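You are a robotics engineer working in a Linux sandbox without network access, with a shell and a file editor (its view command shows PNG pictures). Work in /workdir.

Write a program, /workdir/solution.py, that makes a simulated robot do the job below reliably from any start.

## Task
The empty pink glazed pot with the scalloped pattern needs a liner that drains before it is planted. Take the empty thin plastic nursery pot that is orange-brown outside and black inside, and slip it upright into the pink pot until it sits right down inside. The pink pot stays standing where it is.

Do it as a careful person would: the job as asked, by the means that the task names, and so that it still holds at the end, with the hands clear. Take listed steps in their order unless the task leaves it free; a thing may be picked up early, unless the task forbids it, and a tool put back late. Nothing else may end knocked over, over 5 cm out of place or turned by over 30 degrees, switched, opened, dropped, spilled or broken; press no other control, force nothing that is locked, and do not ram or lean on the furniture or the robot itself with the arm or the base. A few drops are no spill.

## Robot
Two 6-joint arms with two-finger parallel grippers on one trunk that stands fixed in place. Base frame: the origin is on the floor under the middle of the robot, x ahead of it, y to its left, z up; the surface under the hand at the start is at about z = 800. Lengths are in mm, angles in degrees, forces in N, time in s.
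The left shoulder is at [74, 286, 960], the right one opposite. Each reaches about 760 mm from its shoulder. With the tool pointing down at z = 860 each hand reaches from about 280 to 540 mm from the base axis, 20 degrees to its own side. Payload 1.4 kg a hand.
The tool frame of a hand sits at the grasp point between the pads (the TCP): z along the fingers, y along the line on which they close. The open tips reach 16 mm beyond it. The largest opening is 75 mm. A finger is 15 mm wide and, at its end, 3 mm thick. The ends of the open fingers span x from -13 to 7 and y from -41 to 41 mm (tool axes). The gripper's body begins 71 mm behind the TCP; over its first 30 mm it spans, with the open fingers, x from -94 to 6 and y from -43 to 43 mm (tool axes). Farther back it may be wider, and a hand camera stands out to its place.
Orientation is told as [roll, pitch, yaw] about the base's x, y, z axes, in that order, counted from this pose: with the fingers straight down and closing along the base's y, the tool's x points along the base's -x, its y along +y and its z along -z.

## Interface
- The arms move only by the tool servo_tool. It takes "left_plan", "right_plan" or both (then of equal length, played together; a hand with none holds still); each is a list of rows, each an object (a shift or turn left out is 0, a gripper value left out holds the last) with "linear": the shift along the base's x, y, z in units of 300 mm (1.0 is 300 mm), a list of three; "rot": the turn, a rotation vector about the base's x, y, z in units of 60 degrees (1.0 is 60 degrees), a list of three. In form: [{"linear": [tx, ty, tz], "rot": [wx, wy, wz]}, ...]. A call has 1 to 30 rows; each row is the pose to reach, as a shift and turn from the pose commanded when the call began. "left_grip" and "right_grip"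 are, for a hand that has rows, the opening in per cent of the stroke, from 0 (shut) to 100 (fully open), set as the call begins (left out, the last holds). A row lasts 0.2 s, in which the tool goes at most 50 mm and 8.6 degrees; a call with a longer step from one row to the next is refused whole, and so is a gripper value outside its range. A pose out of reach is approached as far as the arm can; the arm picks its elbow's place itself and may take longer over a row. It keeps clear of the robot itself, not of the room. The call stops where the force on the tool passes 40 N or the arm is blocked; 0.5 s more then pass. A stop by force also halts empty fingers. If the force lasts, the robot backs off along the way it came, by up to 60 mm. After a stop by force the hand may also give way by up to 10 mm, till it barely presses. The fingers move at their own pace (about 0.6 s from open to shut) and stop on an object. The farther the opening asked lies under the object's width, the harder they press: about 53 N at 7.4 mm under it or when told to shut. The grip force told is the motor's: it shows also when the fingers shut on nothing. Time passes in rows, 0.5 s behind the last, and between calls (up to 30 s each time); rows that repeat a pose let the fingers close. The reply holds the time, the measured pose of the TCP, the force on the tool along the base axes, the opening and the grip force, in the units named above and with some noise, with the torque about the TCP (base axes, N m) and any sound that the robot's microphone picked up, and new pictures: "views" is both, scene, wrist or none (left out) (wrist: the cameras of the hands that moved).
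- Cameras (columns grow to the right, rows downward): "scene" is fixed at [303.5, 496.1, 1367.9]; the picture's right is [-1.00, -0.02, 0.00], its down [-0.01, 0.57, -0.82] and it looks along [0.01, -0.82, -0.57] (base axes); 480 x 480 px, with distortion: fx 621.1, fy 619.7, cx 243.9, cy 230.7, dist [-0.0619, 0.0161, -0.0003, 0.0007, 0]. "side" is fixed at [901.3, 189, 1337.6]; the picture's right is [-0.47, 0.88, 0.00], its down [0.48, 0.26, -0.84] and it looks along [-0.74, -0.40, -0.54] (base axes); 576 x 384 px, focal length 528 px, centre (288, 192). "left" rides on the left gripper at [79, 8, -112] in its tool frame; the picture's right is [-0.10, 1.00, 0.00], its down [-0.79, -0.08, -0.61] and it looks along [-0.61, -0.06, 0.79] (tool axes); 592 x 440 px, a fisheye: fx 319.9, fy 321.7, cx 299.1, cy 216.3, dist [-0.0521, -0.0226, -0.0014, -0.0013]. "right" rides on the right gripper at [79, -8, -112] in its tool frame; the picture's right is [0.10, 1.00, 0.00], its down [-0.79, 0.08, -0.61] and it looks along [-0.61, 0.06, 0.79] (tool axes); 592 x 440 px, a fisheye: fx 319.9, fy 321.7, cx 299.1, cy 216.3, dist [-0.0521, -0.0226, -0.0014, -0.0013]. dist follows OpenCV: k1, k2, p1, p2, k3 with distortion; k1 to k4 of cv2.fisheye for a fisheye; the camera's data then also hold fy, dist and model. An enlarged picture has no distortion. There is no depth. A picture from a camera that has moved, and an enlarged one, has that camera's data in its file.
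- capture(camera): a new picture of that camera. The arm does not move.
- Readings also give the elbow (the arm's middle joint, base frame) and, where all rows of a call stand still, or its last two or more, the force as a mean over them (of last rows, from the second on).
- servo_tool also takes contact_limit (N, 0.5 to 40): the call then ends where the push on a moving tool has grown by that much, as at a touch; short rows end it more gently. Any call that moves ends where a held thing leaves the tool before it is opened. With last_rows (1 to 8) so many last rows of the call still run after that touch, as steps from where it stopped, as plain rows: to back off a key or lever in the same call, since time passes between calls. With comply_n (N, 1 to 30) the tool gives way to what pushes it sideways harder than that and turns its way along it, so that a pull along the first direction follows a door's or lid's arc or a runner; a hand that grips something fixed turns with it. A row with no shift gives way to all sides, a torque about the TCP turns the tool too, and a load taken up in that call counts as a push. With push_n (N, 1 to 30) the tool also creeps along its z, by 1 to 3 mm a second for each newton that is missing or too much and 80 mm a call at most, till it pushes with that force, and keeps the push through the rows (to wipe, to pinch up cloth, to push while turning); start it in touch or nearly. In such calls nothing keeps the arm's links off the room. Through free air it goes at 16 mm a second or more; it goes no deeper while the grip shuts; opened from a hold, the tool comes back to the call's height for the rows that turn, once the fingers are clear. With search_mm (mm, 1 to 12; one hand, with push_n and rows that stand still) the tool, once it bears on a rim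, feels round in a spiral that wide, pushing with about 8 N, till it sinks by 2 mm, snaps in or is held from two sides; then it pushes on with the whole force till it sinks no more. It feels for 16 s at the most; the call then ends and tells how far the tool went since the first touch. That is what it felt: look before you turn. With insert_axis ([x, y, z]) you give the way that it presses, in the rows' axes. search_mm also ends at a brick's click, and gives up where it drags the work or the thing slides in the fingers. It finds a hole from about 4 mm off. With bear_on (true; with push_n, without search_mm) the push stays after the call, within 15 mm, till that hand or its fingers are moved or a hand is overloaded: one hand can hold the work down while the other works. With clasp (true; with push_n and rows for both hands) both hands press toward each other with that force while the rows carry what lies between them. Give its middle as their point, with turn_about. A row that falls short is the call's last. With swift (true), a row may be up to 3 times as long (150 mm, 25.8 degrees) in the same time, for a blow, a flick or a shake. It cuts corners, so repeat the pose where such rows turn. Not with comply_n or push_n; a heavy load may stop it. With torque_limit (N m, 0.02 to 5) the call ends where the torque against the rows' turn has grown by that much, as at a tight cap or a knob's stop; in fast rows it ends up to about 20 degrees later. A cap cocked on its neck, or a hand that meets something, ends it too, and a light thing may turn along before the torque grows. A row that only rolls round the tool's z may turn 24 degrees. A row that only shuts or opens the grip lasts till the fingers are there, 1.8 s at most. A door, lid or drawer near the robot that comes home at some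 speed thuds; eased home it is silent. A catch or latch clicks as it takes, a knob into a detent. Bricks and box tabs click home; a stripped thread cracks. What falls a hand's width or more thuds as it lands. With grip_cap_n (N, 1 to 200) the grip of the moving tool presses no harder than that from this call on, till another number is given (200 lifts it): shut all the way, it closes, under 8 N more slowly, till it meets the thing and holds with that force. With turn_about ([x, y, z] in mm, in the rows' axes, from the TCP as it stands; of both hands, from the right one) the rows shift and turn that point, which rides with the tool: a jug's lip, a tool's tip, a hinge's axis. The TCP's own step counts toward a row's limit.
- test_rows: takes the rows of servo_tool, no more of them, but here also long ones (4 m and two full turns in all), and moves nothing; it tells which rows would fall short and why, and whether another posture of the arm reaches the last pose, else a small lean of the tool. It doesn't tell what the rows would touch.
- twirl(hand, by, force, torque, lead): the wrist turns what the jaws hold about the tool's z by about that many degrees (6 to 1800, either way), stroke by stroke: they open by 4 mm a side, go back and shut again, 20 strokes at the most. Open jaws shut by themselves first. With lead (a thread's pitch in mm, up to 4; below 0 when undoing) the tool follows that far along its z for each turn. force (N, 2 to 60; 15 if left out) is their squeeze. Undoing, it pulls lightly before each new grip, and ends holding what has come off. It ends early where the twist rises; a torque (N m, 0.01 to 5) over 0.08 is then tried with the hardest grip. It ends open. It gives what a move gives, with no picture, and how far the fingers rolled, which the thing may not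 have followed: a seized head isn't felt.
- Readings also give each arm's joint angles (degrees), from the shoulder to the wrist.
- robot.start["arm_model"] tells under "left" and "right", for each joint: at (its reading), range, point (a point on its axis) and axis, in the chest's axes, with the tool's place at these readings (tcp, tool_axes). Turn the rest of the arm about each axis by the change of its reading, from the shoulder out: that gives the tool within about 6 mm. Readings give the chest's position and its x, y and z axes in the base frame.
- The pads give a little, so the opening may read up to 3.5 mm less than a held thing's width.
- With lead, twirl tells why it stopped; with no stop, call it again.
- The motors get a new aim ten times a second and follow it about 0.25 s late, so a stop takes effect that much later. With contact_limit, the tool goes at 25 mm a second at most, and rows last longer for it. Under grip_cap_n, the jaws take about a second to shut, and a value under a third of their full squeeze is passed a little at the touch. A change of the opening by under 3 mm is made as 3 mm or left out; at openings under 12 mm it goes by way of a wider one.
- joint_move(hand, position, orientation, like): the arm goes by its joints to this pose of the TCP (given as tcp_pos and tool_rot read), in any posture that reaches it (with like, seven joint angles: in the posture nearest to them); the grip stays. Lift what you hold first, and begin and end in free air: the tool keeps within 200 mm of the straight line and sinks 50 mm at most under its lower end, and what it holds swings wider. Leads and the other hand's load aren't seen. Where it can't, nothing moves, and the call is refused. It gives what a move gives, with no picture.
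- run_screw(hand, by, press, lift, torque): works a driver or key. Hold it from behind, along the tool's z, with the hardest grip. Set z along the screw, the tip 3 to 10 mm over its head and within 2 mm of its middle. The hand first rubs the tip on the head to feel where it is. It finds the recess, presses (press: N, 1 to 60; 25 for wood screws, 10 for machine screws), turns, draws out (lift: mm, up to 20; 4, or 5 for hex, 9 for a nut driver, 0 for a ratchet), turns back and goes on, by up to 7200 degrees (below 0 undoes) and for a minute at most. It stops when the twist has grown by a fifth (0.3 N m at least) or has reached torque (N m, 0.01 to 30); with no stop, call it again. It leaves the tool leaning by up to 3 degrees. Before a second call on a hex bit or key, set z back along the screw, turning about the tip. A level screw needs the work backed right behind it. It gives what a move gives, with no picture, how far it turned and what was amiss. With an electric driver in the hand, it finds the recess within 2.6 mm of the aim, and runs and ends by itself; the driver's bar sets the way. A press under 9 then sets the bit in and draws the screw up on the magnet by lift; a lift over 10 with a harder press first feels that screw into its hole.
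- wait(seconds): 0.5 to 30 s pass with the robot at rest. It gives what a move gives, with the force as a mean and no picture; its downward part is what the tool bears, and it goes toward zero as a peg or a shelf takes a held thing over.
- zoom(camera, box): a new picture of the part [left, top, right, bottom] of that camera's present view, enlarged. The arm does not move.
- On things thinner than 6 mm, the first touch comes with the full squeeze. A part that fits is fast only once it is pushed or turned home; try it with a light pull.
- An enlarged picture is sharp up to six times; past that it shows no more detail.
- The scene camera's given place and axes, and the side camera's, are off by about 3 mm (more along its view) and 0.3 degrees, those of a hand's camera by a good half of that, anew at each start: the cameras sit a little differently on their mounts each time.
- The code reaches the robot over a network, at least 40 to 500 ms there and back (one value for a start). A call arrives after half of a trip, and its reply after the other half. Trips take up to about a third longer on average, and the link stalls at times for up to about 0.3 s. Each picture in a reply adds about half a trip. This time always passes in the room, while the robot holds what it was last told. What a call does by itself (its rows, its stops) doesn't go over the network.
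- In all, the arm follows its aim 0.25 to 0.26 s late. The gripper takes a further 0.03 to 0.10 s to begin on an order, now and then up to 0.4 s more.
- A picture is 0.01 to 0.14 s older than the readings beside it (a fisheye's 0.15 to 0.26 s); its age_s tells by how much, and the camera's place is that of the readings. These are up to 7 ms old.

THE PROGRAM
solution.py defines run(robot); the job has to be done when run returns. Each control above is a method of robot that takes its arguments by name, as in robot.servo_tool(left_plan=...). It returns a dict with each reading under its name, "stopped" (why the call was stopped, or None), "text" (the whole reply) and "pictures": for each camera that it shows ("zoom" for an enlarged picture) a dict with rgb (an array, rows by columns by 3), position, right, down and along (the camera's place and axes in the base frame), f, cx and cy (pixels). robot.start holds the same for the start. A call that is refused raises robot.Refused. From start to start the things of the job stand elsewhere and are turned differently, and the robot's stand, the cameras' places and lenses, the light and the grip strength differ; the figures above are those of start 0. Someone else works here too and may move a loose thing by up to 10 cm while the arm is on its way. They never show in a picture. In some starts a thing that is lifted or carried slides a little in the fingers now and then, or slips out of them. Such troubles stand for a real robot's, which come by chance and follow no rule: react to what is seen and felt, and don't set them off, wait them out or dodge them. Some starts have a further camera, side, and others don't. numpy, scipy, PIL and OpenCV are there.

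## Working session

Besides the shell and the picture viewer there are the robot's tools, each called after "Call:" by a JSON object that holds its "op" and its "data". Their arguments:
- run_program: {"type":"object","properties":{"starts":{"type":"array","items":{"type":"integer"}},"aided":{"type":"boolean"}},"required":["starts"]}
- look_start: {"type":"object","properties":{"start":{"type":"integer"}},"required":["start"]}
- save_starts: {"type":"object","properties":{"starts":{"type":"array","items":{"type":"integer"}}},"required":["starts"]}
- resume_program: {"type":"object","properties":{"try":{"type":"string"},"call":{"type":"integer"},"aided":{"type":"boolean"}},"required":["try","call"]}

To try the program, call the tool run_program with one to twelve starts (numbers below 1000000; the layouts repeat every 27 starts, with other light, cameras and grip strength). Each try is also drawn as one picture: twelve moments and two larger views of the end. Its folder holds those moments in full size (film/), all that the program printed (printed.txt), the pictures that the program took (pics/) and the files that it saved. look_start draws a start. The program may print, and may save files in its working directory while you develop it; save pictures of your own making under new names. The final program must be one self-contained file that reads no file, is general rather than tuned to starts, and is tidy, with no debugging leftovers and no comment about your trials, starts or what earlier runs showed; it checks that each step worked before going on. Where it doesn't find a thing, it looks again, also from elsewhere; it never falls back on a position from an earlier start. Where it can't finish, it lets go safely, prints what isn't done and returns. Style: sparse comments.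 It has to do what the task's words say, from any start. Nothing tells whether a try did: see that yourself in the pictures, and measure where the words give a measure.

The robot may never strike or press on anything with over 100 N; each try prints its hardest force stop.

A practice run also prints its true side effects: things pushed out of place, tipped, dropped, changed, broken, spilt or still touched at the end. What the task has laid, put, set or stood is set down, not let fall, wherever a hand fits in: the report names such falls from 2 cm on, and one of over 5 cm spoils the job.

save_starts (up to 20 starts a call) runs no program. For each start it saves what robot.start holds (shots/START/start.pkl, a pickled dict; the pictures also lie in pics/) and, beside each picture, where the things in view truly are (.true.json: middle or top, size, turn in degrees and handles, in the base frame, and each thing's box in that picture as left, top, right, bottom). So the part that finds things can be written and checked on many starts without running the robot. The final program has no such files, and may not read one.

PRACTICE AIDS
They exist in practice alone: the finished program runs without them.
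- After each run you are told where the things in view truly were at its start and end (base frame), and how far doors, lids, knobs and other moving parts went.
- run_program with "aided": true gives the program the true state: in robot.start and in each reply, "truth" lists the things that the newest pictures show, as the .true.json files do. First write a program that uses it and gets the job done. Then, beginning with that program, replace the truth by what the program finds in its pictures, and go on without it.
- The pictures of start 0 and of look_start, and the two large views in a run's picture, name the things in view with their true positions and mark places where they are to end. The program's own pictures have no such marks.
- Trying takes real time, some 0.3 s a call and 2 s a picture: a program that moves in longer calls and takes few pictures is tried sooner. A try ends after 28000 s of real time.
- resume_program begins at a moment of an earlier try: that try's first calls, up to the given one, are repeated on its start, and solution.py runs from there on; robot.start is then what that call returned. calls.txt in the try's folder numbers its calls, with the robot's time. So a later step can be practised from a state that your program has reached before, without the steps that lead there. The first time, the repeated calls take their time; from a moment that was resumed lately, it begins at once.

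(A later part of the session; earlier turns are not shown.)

```bash
cd /workdir && ls && cat build.sh && python3 summ.py 010 2>&1 | tail -40
```

```text
build.sh
cam.py
clean.py
colstat.py
dev.py
errs.py
hh.py
inj.py
inj.sh
inj_t.py
kin.py
kin_explore.py
mont.py
pics
runs
shots
solution.py
src
src_v1
start0
summ.py
t1.py
t2.py
t3.py
t4.py
t5.py
truth.py
v
#!/bin/bash
cd /workdir; cat src/a_vision.py src/a2_eyes.py src/b_arm.py src/c_job.py > clean.py
if [ "$1" = clean ]; then cp clean.py solution.py; else cat clean.py $2 src/z_dev.py > solution.py; fi
python3 -c "import ast;ast.parse(open('solution.py').read())"
start120 topple 3 topple [-0.8  0.3  0.5] ['l 30', 'l 30'] dep 8..19 ax 17 w 5.8 e 24.7 rel [879.0] F 11 
start121 topple 2 topple [-0.5 -0.6  0.6] ['l 30'] dep 17..20 ax 17 w 7.6 e 2.7 rel [883.0] F 7 
start122 topple 2 topple [-0.7 -0.6  0.3] ['l 30'] dep 13..20 ax 24 w 7.8 e 2.8 rel [877.0] F 6 
start123 topple 2 topple [-0.6 -0.5  0.6] ['l 30', 'l 30', 'l 30'] dep 3..23 ax 10 w 0.0 e 13.3 rel [881.0] F 11 {"['stopped in row 5 (left hand): the held thing left the tool; the commanded pose is now the measured one']"}
start124 topple 3 topple [-0.8  0.3  0.5] ['l 30'] dep 20..21 ax 9 w 6.5 e 1.6 rel [884.0] F 7 
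start125 topple 0 topple [ 0.5 -0.6  0.6] ['r 30'] dep 15..17 ax 2 w 6.5 e 1.8 rel [876.0] F 9 
start126 topple 2 topple [0.5 0.8 0.3] ['l 30', 'l 30'] dep 17..20 ax 8 w 0.0 e 3.4 rel [879.0] F 8 
start127 topple 3 topple [0.6 0.7 0.3] ['l 30'] dep 8..17 ax 9 w 7.0 e 1.2 rel [871.0] F 5 
```

```bash
cd /workdir && wc -l src/*.py && cat src/c_job.py
```

```text
  127 src/a2_eyes.py
  431 src/a_vision.py
  177 src/b_arm.py
  322 src/c_job.py
   57 src/z_dev.py
 1114 total


# ---------------------------------------------------------------- the job

PINCH_OPENING, RELEASE_OPENING, EMPTY_WIDTH = 38.0, 20.0, 2.5
CARRY_HEIGHT = 30.0
STAND_OFF = 150.0
TIP_GAP = 3.5
LEAST_HOLD = 8.5

# On the way into the pink pot: how far the foot is below its rim, the leans to choose from, the offset allowed.
Stage = namedtuple("Stage", "sunk tilts allowed")
STAGES = (Stage(-20, (0, 7, 14), 6), Stage(30, (0, 5, 10), 5), Stage(75, (0, 3), 4))


class Job:
    def __init__(self, robot):
        self.robot = robot
        self.arms = {name: Arm(robot, name) for name in HANDS}
        self.eyes = Eyes(robot, self.arms)
        self.arm = self.held = self.home = None
        self.picks = 0

    @property
    def liner(self):
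        return self.eyes.pots["liner"]

    @property
    def pink(self):
        return self.eyes.pots["pink"]

    @property
    def idle_arm(self):
        return next(arm for arm in self.arms.values() if arm is not self.arm)

    def do(self):
        self.find_pots(self.robot.start["pictures"])
        for _ in range(8):
            if self.is_seated():
                return
            try:
                self.pick_up()
                self.insert()
            except Upset as upset:
                print("Starting afresh:", upset)
            self.let_go()
            if len(self.eyes.look()) < 2 or not self.is_seated():
                self.go_to_lookout(self.arm)
                self.find_pots()
        if not self.is_seated():
            raise Stuck("the nursery pot doesn't sit down in the pink pot")

    def is_seated(self):
        off = self.liner.top - at_height(self.pink.top, PINK_FLOOR + LINER_HEIGHT)
        return norm(off[:2]) < 12 and abs(off[2]) < 6 and angle(self.liner.axis, UP) < 7

    def standing_to_pink(self):
        """How far the foot is below the pink pot's rim, and the level offset of the liner's lower part from it."""
        sunk = self.pink.top[2] - foot(self.liner)[2]
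        away = (foot(self.liner) - self.pink.top) * FLAT
        if norm(away) < 45:
            away += max(sunk, 0) / 2 * self.liner.axis * FLAT
        return sunk, away

    # Looking about

    def find_pots(self, pictures=None):
        if self.eyes.survey(pictures):
            return
        for variant in range(3):
            for arm in self.arms.values():
                self.go_to_lookout(arm, variant)
            if self.eyes.survey():
                return
        raise Stuck(f"the {'nursery' if 'pink' in self.eyes.pots else 'pink'} pot can't be found")

    def go_to_lookout(self, arm, variant=0):
        """Takes an empty hand out of the way, to where its camera overlooks the work."""
        side = np.sign(arm.base[1])
        aside = np.clip(300 + max((side * pot.top[1] for pot in self.eyes.pots.values()), default=0), 430, 560)
        p = np.array([(330, aside, 1040), (420, aside - 40, 1060), (290, aside - 80, 1060)][variant]) * [1, side, 1]
        heading = np.arctan2(-p[1], 450 - p[0])
        swing, lean = (g.ravel() for g in np.meshgrid(np.radians(range(-40, 41, 5)), np.radians(range(25, 55, 5))))
        Rs = about(UP, heading + swing) @ about([0, -1, 0], lean) @ DOWN
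        cost = np.abs(swing) + np.abs(lean - 0.7) + np.maximum(10 - arm.margin(p, Rs), 0)
        if norm(arm.pose[0] - p) > 25:
            self.travel(arm, p, Rs[cost.argmin()], STROKE)

    def travel(self, arm, p, R, opening):
        """Brings an empty hand to a pose, above everything on the way."""
        start = arm.pose
        room = clearance(*arm.path(start, (p, R), np.linspace(0, 1, 15)), np.r_[HAND, FINGERS], self.eyes.pots).min()
        if room < 25 or min(p[2], start[0][2]) < BENCH + 160:
            height = max([BENCH + 190] + [pot.top[2] + 60 for pot in self.eyes.pots.values()])
            for q, Q in (start, (p, R)):
                if q[2] < height:
                    arm.go(at_height(q, height), Q)
        arm.go(p, R, speed=190, opening=opening)

    # Planning

    def best_pose(self, arm, held, point, depth=LINER_HEIGHT, tilts=(0,), need=0):
        """The tool pose that brings the liner's axis, at this depth below its rim, to point; as (cost, p, R).

        The liner is upright or, where the reach calls for it, leans toward the arm.
        """
        best = (np.inf, None, None)
        for tilt in np.radians(tilts):
            axis = np.cos(tilt) * UP - np.sin(tilt) * unit((point - arm.base) * FLAT)
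            ps, Rs = tool_poses(held, point + axis * depth + SHAPES["liner"].foot * np.sin(tilt) * UP, axis)
            cost = self.pose_cost(arm, [ps], Rs, HAND, need) + 25 * tilt
            if cost.min() < best[0]:
                best = cost.min(), ps[cost.argmin()], Rs[cost.argmin()]
        return best

    def pose_cost(self, arm, places, Rs, balls, need):
        margin = np.min([arm.margin(ps, Rs) for ps in places], axis=0)
        room = np.min([clearance(ps, Rs, balls, {"pink": self.pink}) for ps in places], axis=0)
        roll = np.degrees(posture(arm.base, places[0], Rs)[0][:, 3])
        cost = np.maximum(12 - margin, 0) + 0.3 * np.maximum(20 - room, 0) + 0.001 * roll ** 2
        return np.where((margin < need) | (room < 2), np.inf, cost)

    def insertion_cost(self, arm, held, need):
        over = self.best_pose(arm, held, self.pink.top - STAGES[0].sunk * UP, tilts=STAGES[0].tilts, need=need)
        down = self.best_pose(arm, held, at_height(self.pink.top, PINK_FLOOR + 20), need=need)
        return over[0] + down[0]

    def resting_place(self, arm, held, need):
        """Where to stand the liner, between its last place and the pink pot; as (cost, place)."""
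        away = (self.home - self.pink.top) * FLAT
        options = []
        for distance in np.linspace(STAND_OFF + 10, max(STAND_OFF + 10, norm(away)), 6):
            place = at_height(self.pink.top + distance * unit(away), BENCH)
            cost = self.best_pose(arm, held, place + CARRY_HEIGHT * UP, tilts=(0, 10), need=need)[0]
            options.append((cost + 0.05 * distance, place))
        return min(options, key=lambda option: option[0])

    def approach_way(self, R):
        return unit(self.liner.axis - 0.6 * R[..., 2])

    def choose_pinch(self):
        """The easiest pinch of the rim: the arm, the liner's pose in its hand and the tool's orientation."""
        best = (np.inf,)
        pinches = [(lean, 18) for lean in range(0, 56, 5)] + [(60, 16), (65, 14), (70, 12), (30, 10)]
        for arm in self.arms.values():
            for side in (-1, 1):
                for lean, depth in pinches:
                    held = rim_pinch(side, lean, depth)
                    ps, Rs = tool_poses(held, *self.liner)
                    places = [ps, ps + 60 * self.approach_way(Rs), ps + CARRY_HEIGHT * UP]
                    cost = self.pose_cost(arm, places, Rs, np.r_[HAND, FINGERS], need=3)
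                    cost += 0.1 * abs(lean - 30) + 0.8 * max(lean - 42, 0) + 4 * (18 - depth)
                    if cost.min() < best[0]:
                        onward = self.insertion_cost(arm, held, need=6)
                        if not np.isfinite(onward):
                            onward = 60 + self.resting_place(arm, held, need=3)[0]
                        if cost.min() + onward < best[0]:
                            best = cost.min() + onward, arm, held, Rs[cost.argmin()]
        if not np.isfinite(best[0]):
            raise Stuck("neither hand can get at the nursery pot's rim")
        return best[1:]

    # Picking up

    def pick_up(self):
        if self.home is None or norm(self.standing_to_pink()[1]) > 90:
            self.home = self.liner.top - LINER_HEIGHT / 2 * self.liner.axis
        arm, held, R = self.choose_pinch()
        self.arm = arm
        self.go_to_lookout(self.idle_arm)

        def pinch_pose(back):
            Q = align(R @ held.axis, self.liner.axis) @ R
            return self.liner.top - Q @ held.top + back * self.liner.axis, Q

        p, Q = pinch_pose(0)
        self.travel(arm, p + 70 * self.approach_way(Q), Q, PINCH_OPENING)
        self.check_liner_stays(40)
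        for back, within, cameras in ((30, 4, None), (0, 2, [arm.name])):
            for _ in range(4):
                arm.go(*pinch_pose(back), speed=80, within=within)
                self.check_liner_stays(15, cameras)
                if norm(pinch_pose(back)[0] - arm.pose[0]) < within + 2:
                    break
            else:
                raise Upset("the fingers don't get to the rim")
        self.held, self.eyes.way = held, "free"
        self.picks += 1
        arm.grip(0)
        self.check_hold([arm.name])
        p, Q = arm.pose
        arm.go(p + CARRY_HEIGHT * UP, Q, speed=80)

    def check_liner_stays(self, allowed, cameras=None):
        before = self.liner
        if self.arm.name not in self.eyes.look(cameras=cameras).get("liner", ()):
            raise Upset("the hand's camera doesn't show the nursery pot where it was")
        if norm(self.liner.top - before.top) > allowed or angle(self.liner.axis, before.axis) > allowed:
            raise Upset("the nursery pot has moved")

    def check_hold(self, cameras=None):
        """Measures how the liner sits in the fingers now; tells whether the pink pot was seen too."""
        p, R = self.arm.pose
        for _ in range(2):
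            if self.arm.width < EMPTY_WIDTH:
                raise Upset("the nursery pot isn't in the fingers")
            self.eyes.pots["liner"] = carried(self.held, p, R)
            seen = self.eyes.look(self.arm, cameras)
            p, R = self.arm.pose
            held = Pot(R.T @ (self.liner.top - p), R.T @ self.liner.axis)
            if "liner" in seen and gap_to_pot(TIP, "liner", held) < 3:
                self.held = held
                return "pink" in seen
            self.arm.grip(0)
            cameras = None
        raise Upset("the nursery pot doesn't show between the fingers")

    # Carrying and putting down

    def check_both(self):
        if self.check_hold():
            return
        for variant in range(3):
            self.go_to_lookout(self.idle_arm, variant)
            if self.eyes.seek_pink() and self.check_hold():
                return
        raise Upset("the pink pot is out of sight")

    def carry(self, point, depth=LINER_HEIGHT, tilts=(0,), speed=120, within=None):
        _, p, R = self.best_pose(self.arm, self.held, point, depth, tilts)
        if p is None:
            raise Upset("the arm doesn't reach with this hold")
        self.arm.go(p, R, speed, within, foot(self.held))

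    def insert(self):
        """Takes the liner into the pink pot; each step follows from a new look at both."""
        for _ in range(20):
            self.check_both()
            rim, tilt = self.pink.top, angle(self.liner.axis, UP)
            sunk, away = self.standing_to_pink()
            if sunk > -10 and norm(away) > 45:
                if not np.isfinite(self.insertion_cost(self.arm, self.held, need=1)):
                    raise Upset("this hold doesn't reach the pink pot")
                if sunk > 50 and tilt < 45 and self.picks < 3 and dot(self.held.top - TIP, self.held.axis) < LEAST_HOLD:
                    raise Upset("the nursery pot has slid to the fingertips")
                if sunk > 50 and (tilt > 30 or abs(norm(away) - STAND_OFF) > 25):
                    self.carry(at_height(rim + STAND_OFF * unit(away), BENCH + CARRY_HEIGHT), tilts=(0, 7, 14))
                else:
                    self.carry(at_height(foot(self.liner), rim[2] - STAGES[0].sunk + 6), tilts=(0, 7, 14, 21))
                continue
            index = max(sum(sunk > stage.sunk - 12 for stage in STAGES) - 1, 0)
            index += norm(away) < STAGES[index].allowed and tilt < max(STAGES[index].tilts) + 4
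            if index == len(STAGES):
                self.lower(at_height(rim, PINK_FLOOR), rim[2] + TIP_GAP)
                return
            sunk, tilts, _ = STAGES[index]
            inside = max(sunk, 0) / 2
            self.carry(rim - (sunk - inside) * UP, LINER_HEIGHT - inside, tilts, 60 if inside else 100, within=3)
        raise Upset("the nursery pot doesn't line up with the pink pot")

    def room_below(self, floor, lowest_tip):
        """How far the liner can sink till its foot is on the floor or a fingertip is at its lowest."""
        p, R = self.arm.pose
        tips = p + (TIP + np.outer([-1, 1], [0, self.arm.width / 2 + 2, 0])) @ R.T
        lowest_foot = foot(self.liner)[2] - SHAPES["liner"].foot * norm(self.liner.axis[:2])
        return min(lowest_foot - floor, tips[:, 2].min() - lowest_tip)

    def lower(self, place, lowest_tip):
        """Lowers the liner onto place, as far as the fingers have room, and opens them."""
        for _ in range(4):
            room = self.room_below(place[2], lowest_tip)
            if room < 2.5:
                break
            self.carry(at_height(place, foot(self.liner)[2] - room), tilts=(0, 5, 10), speed=50, within=2)
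            with suppress(Upset):
                self.check_hold()
            self.eyes.pots["liner"] = carried(self.held, *self.arm.pose)
            if self.arm.width < EMPTY_WIDTH:
                break
        self.held = None
        self.arm.grip(RELEASE_OPENING)
        self.eyes.pots["liner"] = Pot(at_height(foot(self.liner), place[2] + LINER_HEIGHT), UP)

    def set_down(self):
        """Leaves the liner in the pink pot if it is partly in, else stands it on the bench."""
        self.eyes.pots["liner"] = carried(self.held, *self.arm.pose)
        sunk, away = self.standing_to_pink()
        if sunk > 10 and norm(away) < 45:
            self.lower(at_height(self.pink.top, PINK_FLOOR), self.pink.top[2] + TIP_GAP)
            return
        place = self.resting_place(self.arm, self.held, need=0)[1]
        if norm(away) < STAND_OFF - 30 and sunk < 50:
            self.carry(at_height(place, self.pink.top[2] - STAGES[0].sunk), tilts=(0, 7, 14, 21))
        self.carry(place + CARRY_HEIGHT * UP, tilts=(0, 10), within=4)
        with suppress(Upset):
            self.check_hold()
        self.eyes.pots["liner"] = carried(self.held, *self.arm.pose)
        self.lower(place, BENCH + TIP_GAP)

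    def let_go(self):
        """Puts down what is still held and takes the hand clear."""
        arm = self.arm
        for _ in range(2):
            if self.held and arm.width > EMPTY_WIDTH:
                with suppress(Upset):
                    self.set_down()
        self.held = None
        if arm.width < RELEASE_OPENING - 4:
            arm.grip(RELEASE_OPENING)
        p, R = arm.pose
        way = unit(self.liner.axis + 0.3 * UP)
        for step in (45 * way, 45 * way - 50 * R[:, 2]):
            if arm.margin(p + step, R) > 0:
                arm.go(p + step, R, speed=100)


def run(robot):
    try:
        Job(robot).do()
        print("Done: the nursery pot sits in the pink pot.")
    except (Stuck, Upset) as trouble:
        print("The nursery pot has not been seated in the pink pot:", trouble)
```

```bash
cd /workdir && cat src/a2_eyes.py src/b_arm.py
```

```text
class Eyes:
    """Keeps track of both pots with every camera there is."""

    def __init__(self, robot, arms):
        self.robot, self.arms = robot, arms
        self.offsets = {name: arms[name].offset if name in arms else Offset(3, 0.3) for name in robot.start["pictures"]}
        self.wood, self.whole, self.pots = {}, {}, {}
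        self.way = "stands"

    def view(self, name, picture):
        pivot = self.arms[name].read[0] if name in self.arms else picture["position"]
        view = View(name, picture, self.offsets[name], pivot, self.wood.get(name))
        self.wood.setdefault(name, view.wood)
        return view

    def moves(self, name):
        return self.arms[name].moves if name in self.arms else 0

    def whole_view(self, name, picture=None):
        view = self.view(name, picture or self.robot.capture(camera=name)["pictures"][name])
        self.whole[name] = view, self.moves(name)
        return view

    def close_view(self, name):
        """The part of the picture round both pots, enlarged, where the camera has stayed in place."""
        view, moves = self.whole[name]
        if moves == self.moves(name) and not view.offset.rough:
            ends = np.array([pot.top - pot.axis * d for pot in self.pots.values() for d in (0, 110)])
            uv, ok = view.project((ends[:, None] + 85 * np.r_[np.eye(3), -np.eye(3)]).reshape(-1, 3))
            size = np.array(view.rgb.shape[1::-1])
            low, high = np.clip(uv.min(0), 0, size).astype(int), np.clip(uv.max(0), 0, size).astype(int)
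            if ok.any() and (high - low).min() > 40 and ((high - low) < 0.85 * size).all():
                reply = self.robot.zoom(camera=name, box=[*low.tolist(), *high.tolist()])
                return self.view(name, reply["pictures"]["zoom"])
        return self.whole_view(name)

    def likeness(self, view, kind, pot=None):
        pot = pot or self.pots[kind]
        return likeness(view, kind, pot.top[None], pot.axis, self.pots)[0]

    def follow(self, views, kind, freedom, pivot):
        """Moves a pot to where its colours are, if they show plainly."""
        start = self.pots[kind]
        step = climb(lambda steps: sum(coverage(view, kind, *moved(start, steps, pivot), self.pots) for view in views), freedom)
        pot = moved(start, step, pivot)
        if max(self.likeness(view, kind, pot) for view in views) > 0.35:
            self.pots[kind] = pot

    def aim(self, view, kinds):
        """Sets a rough camera offset by the colours of pots that are known."""
        step = climb(lambda steps: sum(coverage(view, kind, *moved(self.pots[kind], steps, view.pivot), self.pots)
                                       for kind in kinds), view.offset.sd, rounds=10, count=240)
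        if max(self.likeness(view, kind, moved(self.pots[kind], step, view.pivot)) for kind in kinds) > 0.4:
            view.offset.value = view.offset.value - step
            return True
        return False

    def shows(self, views, kind, pot, support):
        """The cameras that bear this pose out; none if one of them has bare bench there."""
        scores = {view.name: self.likeness(view, kind, pot) for view in views}
        if min(scores.values()) < -0.55:
            return []
        return [name for name, score in scores.items()
                if support[kind, name] >= ENOUGH_EDGES[kind] and score > (0.25 if kind == "liner" else 0.0)]

    def measure(self, views):
        """Fits the edges and tells which cameras show which pot. A pot that none shows is left out of the fit."""
        values = [view.offset.value for view in views]
        kinds, seen = list(self.pots) if views else [], {}
        while kinds:
            spread = {kind: 2 * FREEDOM[self.way if kind == "liner" else "stands"] for kind in kinds}
            pots, support = fit(views, {kind: self.pots[kind] for kind in kinds}, spread)
            seen = {kind: names for kind in kinds if (names := self.shows(views, kind, pots[kind], support))}
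            if len(seen) == len(kinds):
                self.pots.update(pots)
                break
            kinds = list(seen)
            for view, value in zip(views, values):
                view.offset.value = value
        for view, value in zip(views, values):
            if any(view.name in names for names in seen.values()):
                view.offset.confirm()
            else:
                view.offset.value = value
        return seen

    def seek_pink(self, views=None):
        """Searches the whole bench for the pink pot."""
        views = views or [self.whole_view(name) for name in self.offsets]
        for group in [[view for view in views if not view.offset.rough]] + [[view] for view in views]:
            pot = search(group, "pink", {})[2]
            if pot and max(self.likeness(view, "pink", pot) for view in group) > 0.55:
                self.pots["pink"] = pot
                return True
        return False

    def survey(self, pictures=None):
        """Searches the whole bench for both pots."""
        views = [self.whole_view(name, pictures and pictures[name]) for name in self.offsets]
        self.pots = {}
        if not self.seek_pink(views):
            return False
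        sure = [view for view in views if not view.offset.rough]
        aimed = [view for view in views if view not in sure and self.aim(view, ["pink"])]
        for group in (sure, sure + aimed, *([view] for view in views)):
            _, way, pot = search(group, "liner", self.pots)
            if pot and max(self.likeness(view, "liner", pot) for view in group) > 0.45:
                self.way, self.pots["liner"] = way, pot
                if len(self.measure(sure + [view for view in aimed if self.aim(view, self.pots)])) == 2:
                    return True
                del self.pots["liner"]
        return False

    def look(self, holder=None, cameras=None):
        """Follows both pots from where they were; holder is the arm that has the liner. Tells which were seen."""
        views = [self.close_view(name) for name in cameras or self.offsets]
        sure = [view for view in views if not view.offset.rough]
        if holder:
            self.follow([view for view in views if view.name == holder.name], "liner", FREEDOM["free"], holder.pose[0])
        elif sure:
            self.follow(sure, "liner", FREEDOM[self.way], self.pots["liner"].top)
        if sure:
            self.follow(sure, "pink", FREEDOM["stands"], self.pots["pink"].top)
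        return self.measure([view for view in views if view in sure or holder and view.name == holder.name
                             or self.aim(view, self.pots)])


# ---------------------------------------------------------------- reaching

DOWN = np.diag([-1.0, 1.0, -1.0])
UPPER_ARM, FOREARM, STROKE = 264.0, 252.2, 75.0
MAX_ROWS = 30
ORIGIN = np.zeros(3)
TIP = np.array([7.0, 0.0, 16.0])
# Balls that cover the hand, in the tool's frame: x, y, z, radius.
HAND = np.array([[79, 0, -112, 24], [-44, 0, -110, 42], [-44, 0, -170, 45], [-70, 0, -230, 55]]
                + [[x, y, -78, 12] for x in (-4, -44, -84) for y in (-50, 0, 50)], float)
FINGERS = np.array([[x, y * side, z, r] for side in (-1, 1)
                    for x, y, z, r in ((0, 21, 12, 5), (-8, 26, -15, 10), (-25, 32, -42, 16))], float)


def about(axis, radians):
    return turn(np.multiply.outer(radians, axis))


def posture(base, p, R):
    """The arm's heading and the wrist's lean, swing and roll; and where the wrist is from the shoulder."""
    x, z = R[..., 0], R[..., 2]
    w = p - 44 * x - 166.3 * z - base
    out = unit(w * FLAT)
    side = np.cross(UP, out)
    lean = np.arctan2(dot(z, out), -z[..., 2])
    link = np.sin(lean)[..., None] * out - np.cos(lean)[..., None] * UP
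    x0 = np.cross(side, link)
    angles = [np.arctan2(w[..., 1], w[..., 0]), lean, np.arcsin(np.clip(dot(z, side), -1, 1)),
              np.arctan2(dot(np.cross(x0, x), z), dot(x0, x))]
    wrist = w - 74 * link
    return np.stack(angles, -1), dot(wrist, out) - 20, wrist[..., 2]


def orientation(angles):
    heading, lean, swing, roll = np.moveaxis(angles, -1, 0)
    return about(UP, heading) @ about([0, -1, 0], lean) @ about([1, 0, 0], swing) @ DOWN @ about(UP, roll)


def reach_margin(base, p, R):
    """Roughly the degrees left to the nearest joint limit; below zero out of reach."""
    angles, out, up = posture(base, p, R)
    heading, lean, swing, roll = np.degrees(np.moveaxis(angles, -1, 0))
    span = np.hypot(out, up)
    d = np.clip(span, 50, UPPER_ARM + FOREARM)
    lift = np.arccos(np.clip((UPPER_ARM ** 2 + d * d - FOREARM ** 2) / (2 * UPPER_ARM * d), -1, 1))
    bend = np.arccos(np.clip((UPPER_ARM ** 2 + FOREARM ** 2 - d * d) / (2 * UPPER_ARM * FOREARM), -1, 1))
    shoulder, elbow = 90 - np.degrees(np.arctan2(up, out) + lift), 193.8 - np.degrees(bend)
    pitch = 180 - lean - shoulder - elbow
    return np.min([(UPPER_ARM + FOREARM - 4 - span) / 2, 88 - np.abs(pitch), 118 - np.abs(roll), 75 - np.abs(swing),
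                   170 - elbow, 100 - np.abs(heading), (out - 100) / 3], axis=0)


def gap_to_pot(points, kind, pot):
    s = SHAPES[kind]
    h = dot(points - pot.top, pot.axis)
    r = norm(points - pot.top - h[..., None] * pot.axis) - s.lip
    h = np.maximum(h, -s.height - h)
    return np.hypot(np.maximum(r, 0), np.maximum(h, 0)) + np.minimum(np.maximum(r, h), 0)


def clearance(p, R, balls, pots):
    """The least gap between these balls of the hand and the bench or these pots."""
    points = p[..., None, :] + balls[:, :3] @ np.swapaxes(R, -1, -2)
    gaps = [points[..., 2] - BENCH] + [gap_to_pot(points, kind, pot) for kind, pot in pots.items()]
    return (np.min(gaps, axis=0) - balls[:, 3]).min(-1)


def rim_pinch(side, lean, depth):
    """The liner's pose in the tool's frame for a pinch of its rim, the fingers lying along its sloping wall."""
    lean = np.radians(lean)
    R = about([1, 0, 0], np.radians(-5.5 * side)) @ about([0, -1, 0], lean) @ DOWN
    corner = np.array([(depth * np.tan(lean) - 16 * np.cos(lean)) / 2, side * (51.5 - 0.1 * depth), -depth])
    return Pot(R.T @ (R @ TIP - corner), R.T @ UP)


def tool_poses(held, top, axis):
    """All round the liner's axis: the tool poses at which the liner, held so, has this pose."""
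    R = about(axis, np.radians(np.arange(0, 360, 4))) @ align(held.axis, axis)
    return top - R @ held.top, R


def foot(liner):
    return liner.top - LINER_HEIGHT * liner.axis


def carried(held, p, R):
    return Pot(p + R @ held.top, R @ held.axis)


class Stuck(Exception):
    """The job can't go on."""


class Upset(Exception):
    """Something isn't as it was planned; look and plan anew."""


class Arm:
    """One arm. Poses are true ones: what its camera has shown of the readings' error is allowed for."""

    def __init__(self, robot, name):
        self.robot, self.name = robot, name
        self.offset = Offset(10, 3.4)
        points = robot.start["arm_model"][name]["point"]
        self.base = np.add(robot.start["chest position"], [points[0][0], points[0][1], points[1][2]])
        self.note(robot.start)
        self.command = self.read
        self.moves = 0

    def note(self, reply):
        R = Rotation.from_euler("xyz", reply[self.name + "_tool_rot"], degrees=True).as_matrix() @ DOWN
        self.read = np.array(reply[self.name + "_tcp_pos"], float), R
        self.width = reply[self.name + "_width"]

    @property
    def pose(self):
        return self.read[0] + self.offset.value[:3], turn(self.offset.value[3:]) @ self.read[1]

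    def as_read(self, p, R):
        return p - self.offset.value[:3], turn(self.offset.value[3:]).T @ R

    def margin(self, p, R):
        return reach_margin(self.base, *self.as_read(p, R))

    def path(self, start, end, share, point=ORIGIN):
        """Straight for this point of the tool; the orientation goes by the wrist's joints, to keep in their range."""
        a, b = posture(self.base, *start)[0], posture(self.base, *end)[0]
        Rs = orientation(a + np.outer(share, b - a))
        first, last = (p + R @ point for p, R in (start, end))
        return first + np.outer(share, last - first) - Rs @ point, Rs

    def play(self, ps, Rs, opening=None):
        grip = {} if opening is None else {self.name + "_grip": 100 * opening / STROKE}
        for i in range(0, len(ps), MAX_ROWS):
            poses = list(zip(ps[i:i + MAX_ROWS], Rs[i:i + MAX_ROWS]))
            (p0, R0), before = self.command, self.read
            rows = [{"linear": ((p - p0) / 300).tolist(), "rot": (np.degrees(turn_between(R0, R)) / 60).tolist()}
                    for p, R in poses]
            try:
                reply = self.robot.servo_tool(**{self.name + "_plan": rows}, **grip)
            except self.robot.Refused as refusal:
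                raise Upset(f"a move was refused: {refusal}") from refusal
            self.note(reply)
            self.moves += 1
            self.offset.loosen(norm(self.read[0] - before[0]), degrees_between(before[1], self.read[1]))
            fell_short = reply["stopped"] or norm(poses[-1][0] - self.read[0]) > 18
            self.command = self.read if fell_short else poses[-1]
            if reply["stopped"]:
                raise Upset(f"the {self.name} arm was stopped: {reply['stopped']}")

    def steer(self, p, R, speed, point=ORIGIN, opening=None):
        """Moves the commanded pose, easing in and out."""
        ps, Rs = self.path(self.command, (p, R), np.linspace(0, 1, 21), point)
        length, swept = 20 * norm(np.diff(ps, axis=0)).max(), 20 * degrees_between(Rs[:-1], Rs[1:]).max()
        count = int(np.ceil(1.6 * max(length / (0.2 * speed), swept / 7, 0.5)))
        share = (1 - np.cos(np.pi * np.r_[np.arange(1, count + 1) / count, 1])) / 2
        self.play(*self.path(self.command, (p, R), share, point), opening)

    def go(self, p, R, speed=160, within=None, point=ORIGIN, opening=None):
        """Goes to a true pose. With within (mm) it stops short, then creeps till the readings are that near."""
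        p, R = self.as_read(p, R)
        if within is None:
            self.steer(p, R, speed, point, opening)
            return
        if norm(p - self.read[0]) > 20 or degrees_between(self.read[1], R) > 8:
            self.steer(p - 7 * unit(p - self.read[0]), R, speed, point, opening)
        for _ in range(6):
            error, twist = p - self.read[0], turn_between(self.read[1], R)
            if norm(error) < within and norm(twist) < 0.03:
                break
            self.steer(self.command[0] + 0.85 * error, turn(0.7 * twist) @ self.command[1], 40)

    def grip(self, opening):
        p, R = self.command
        self.play([p] * 5, [R] * 5, opening)
```

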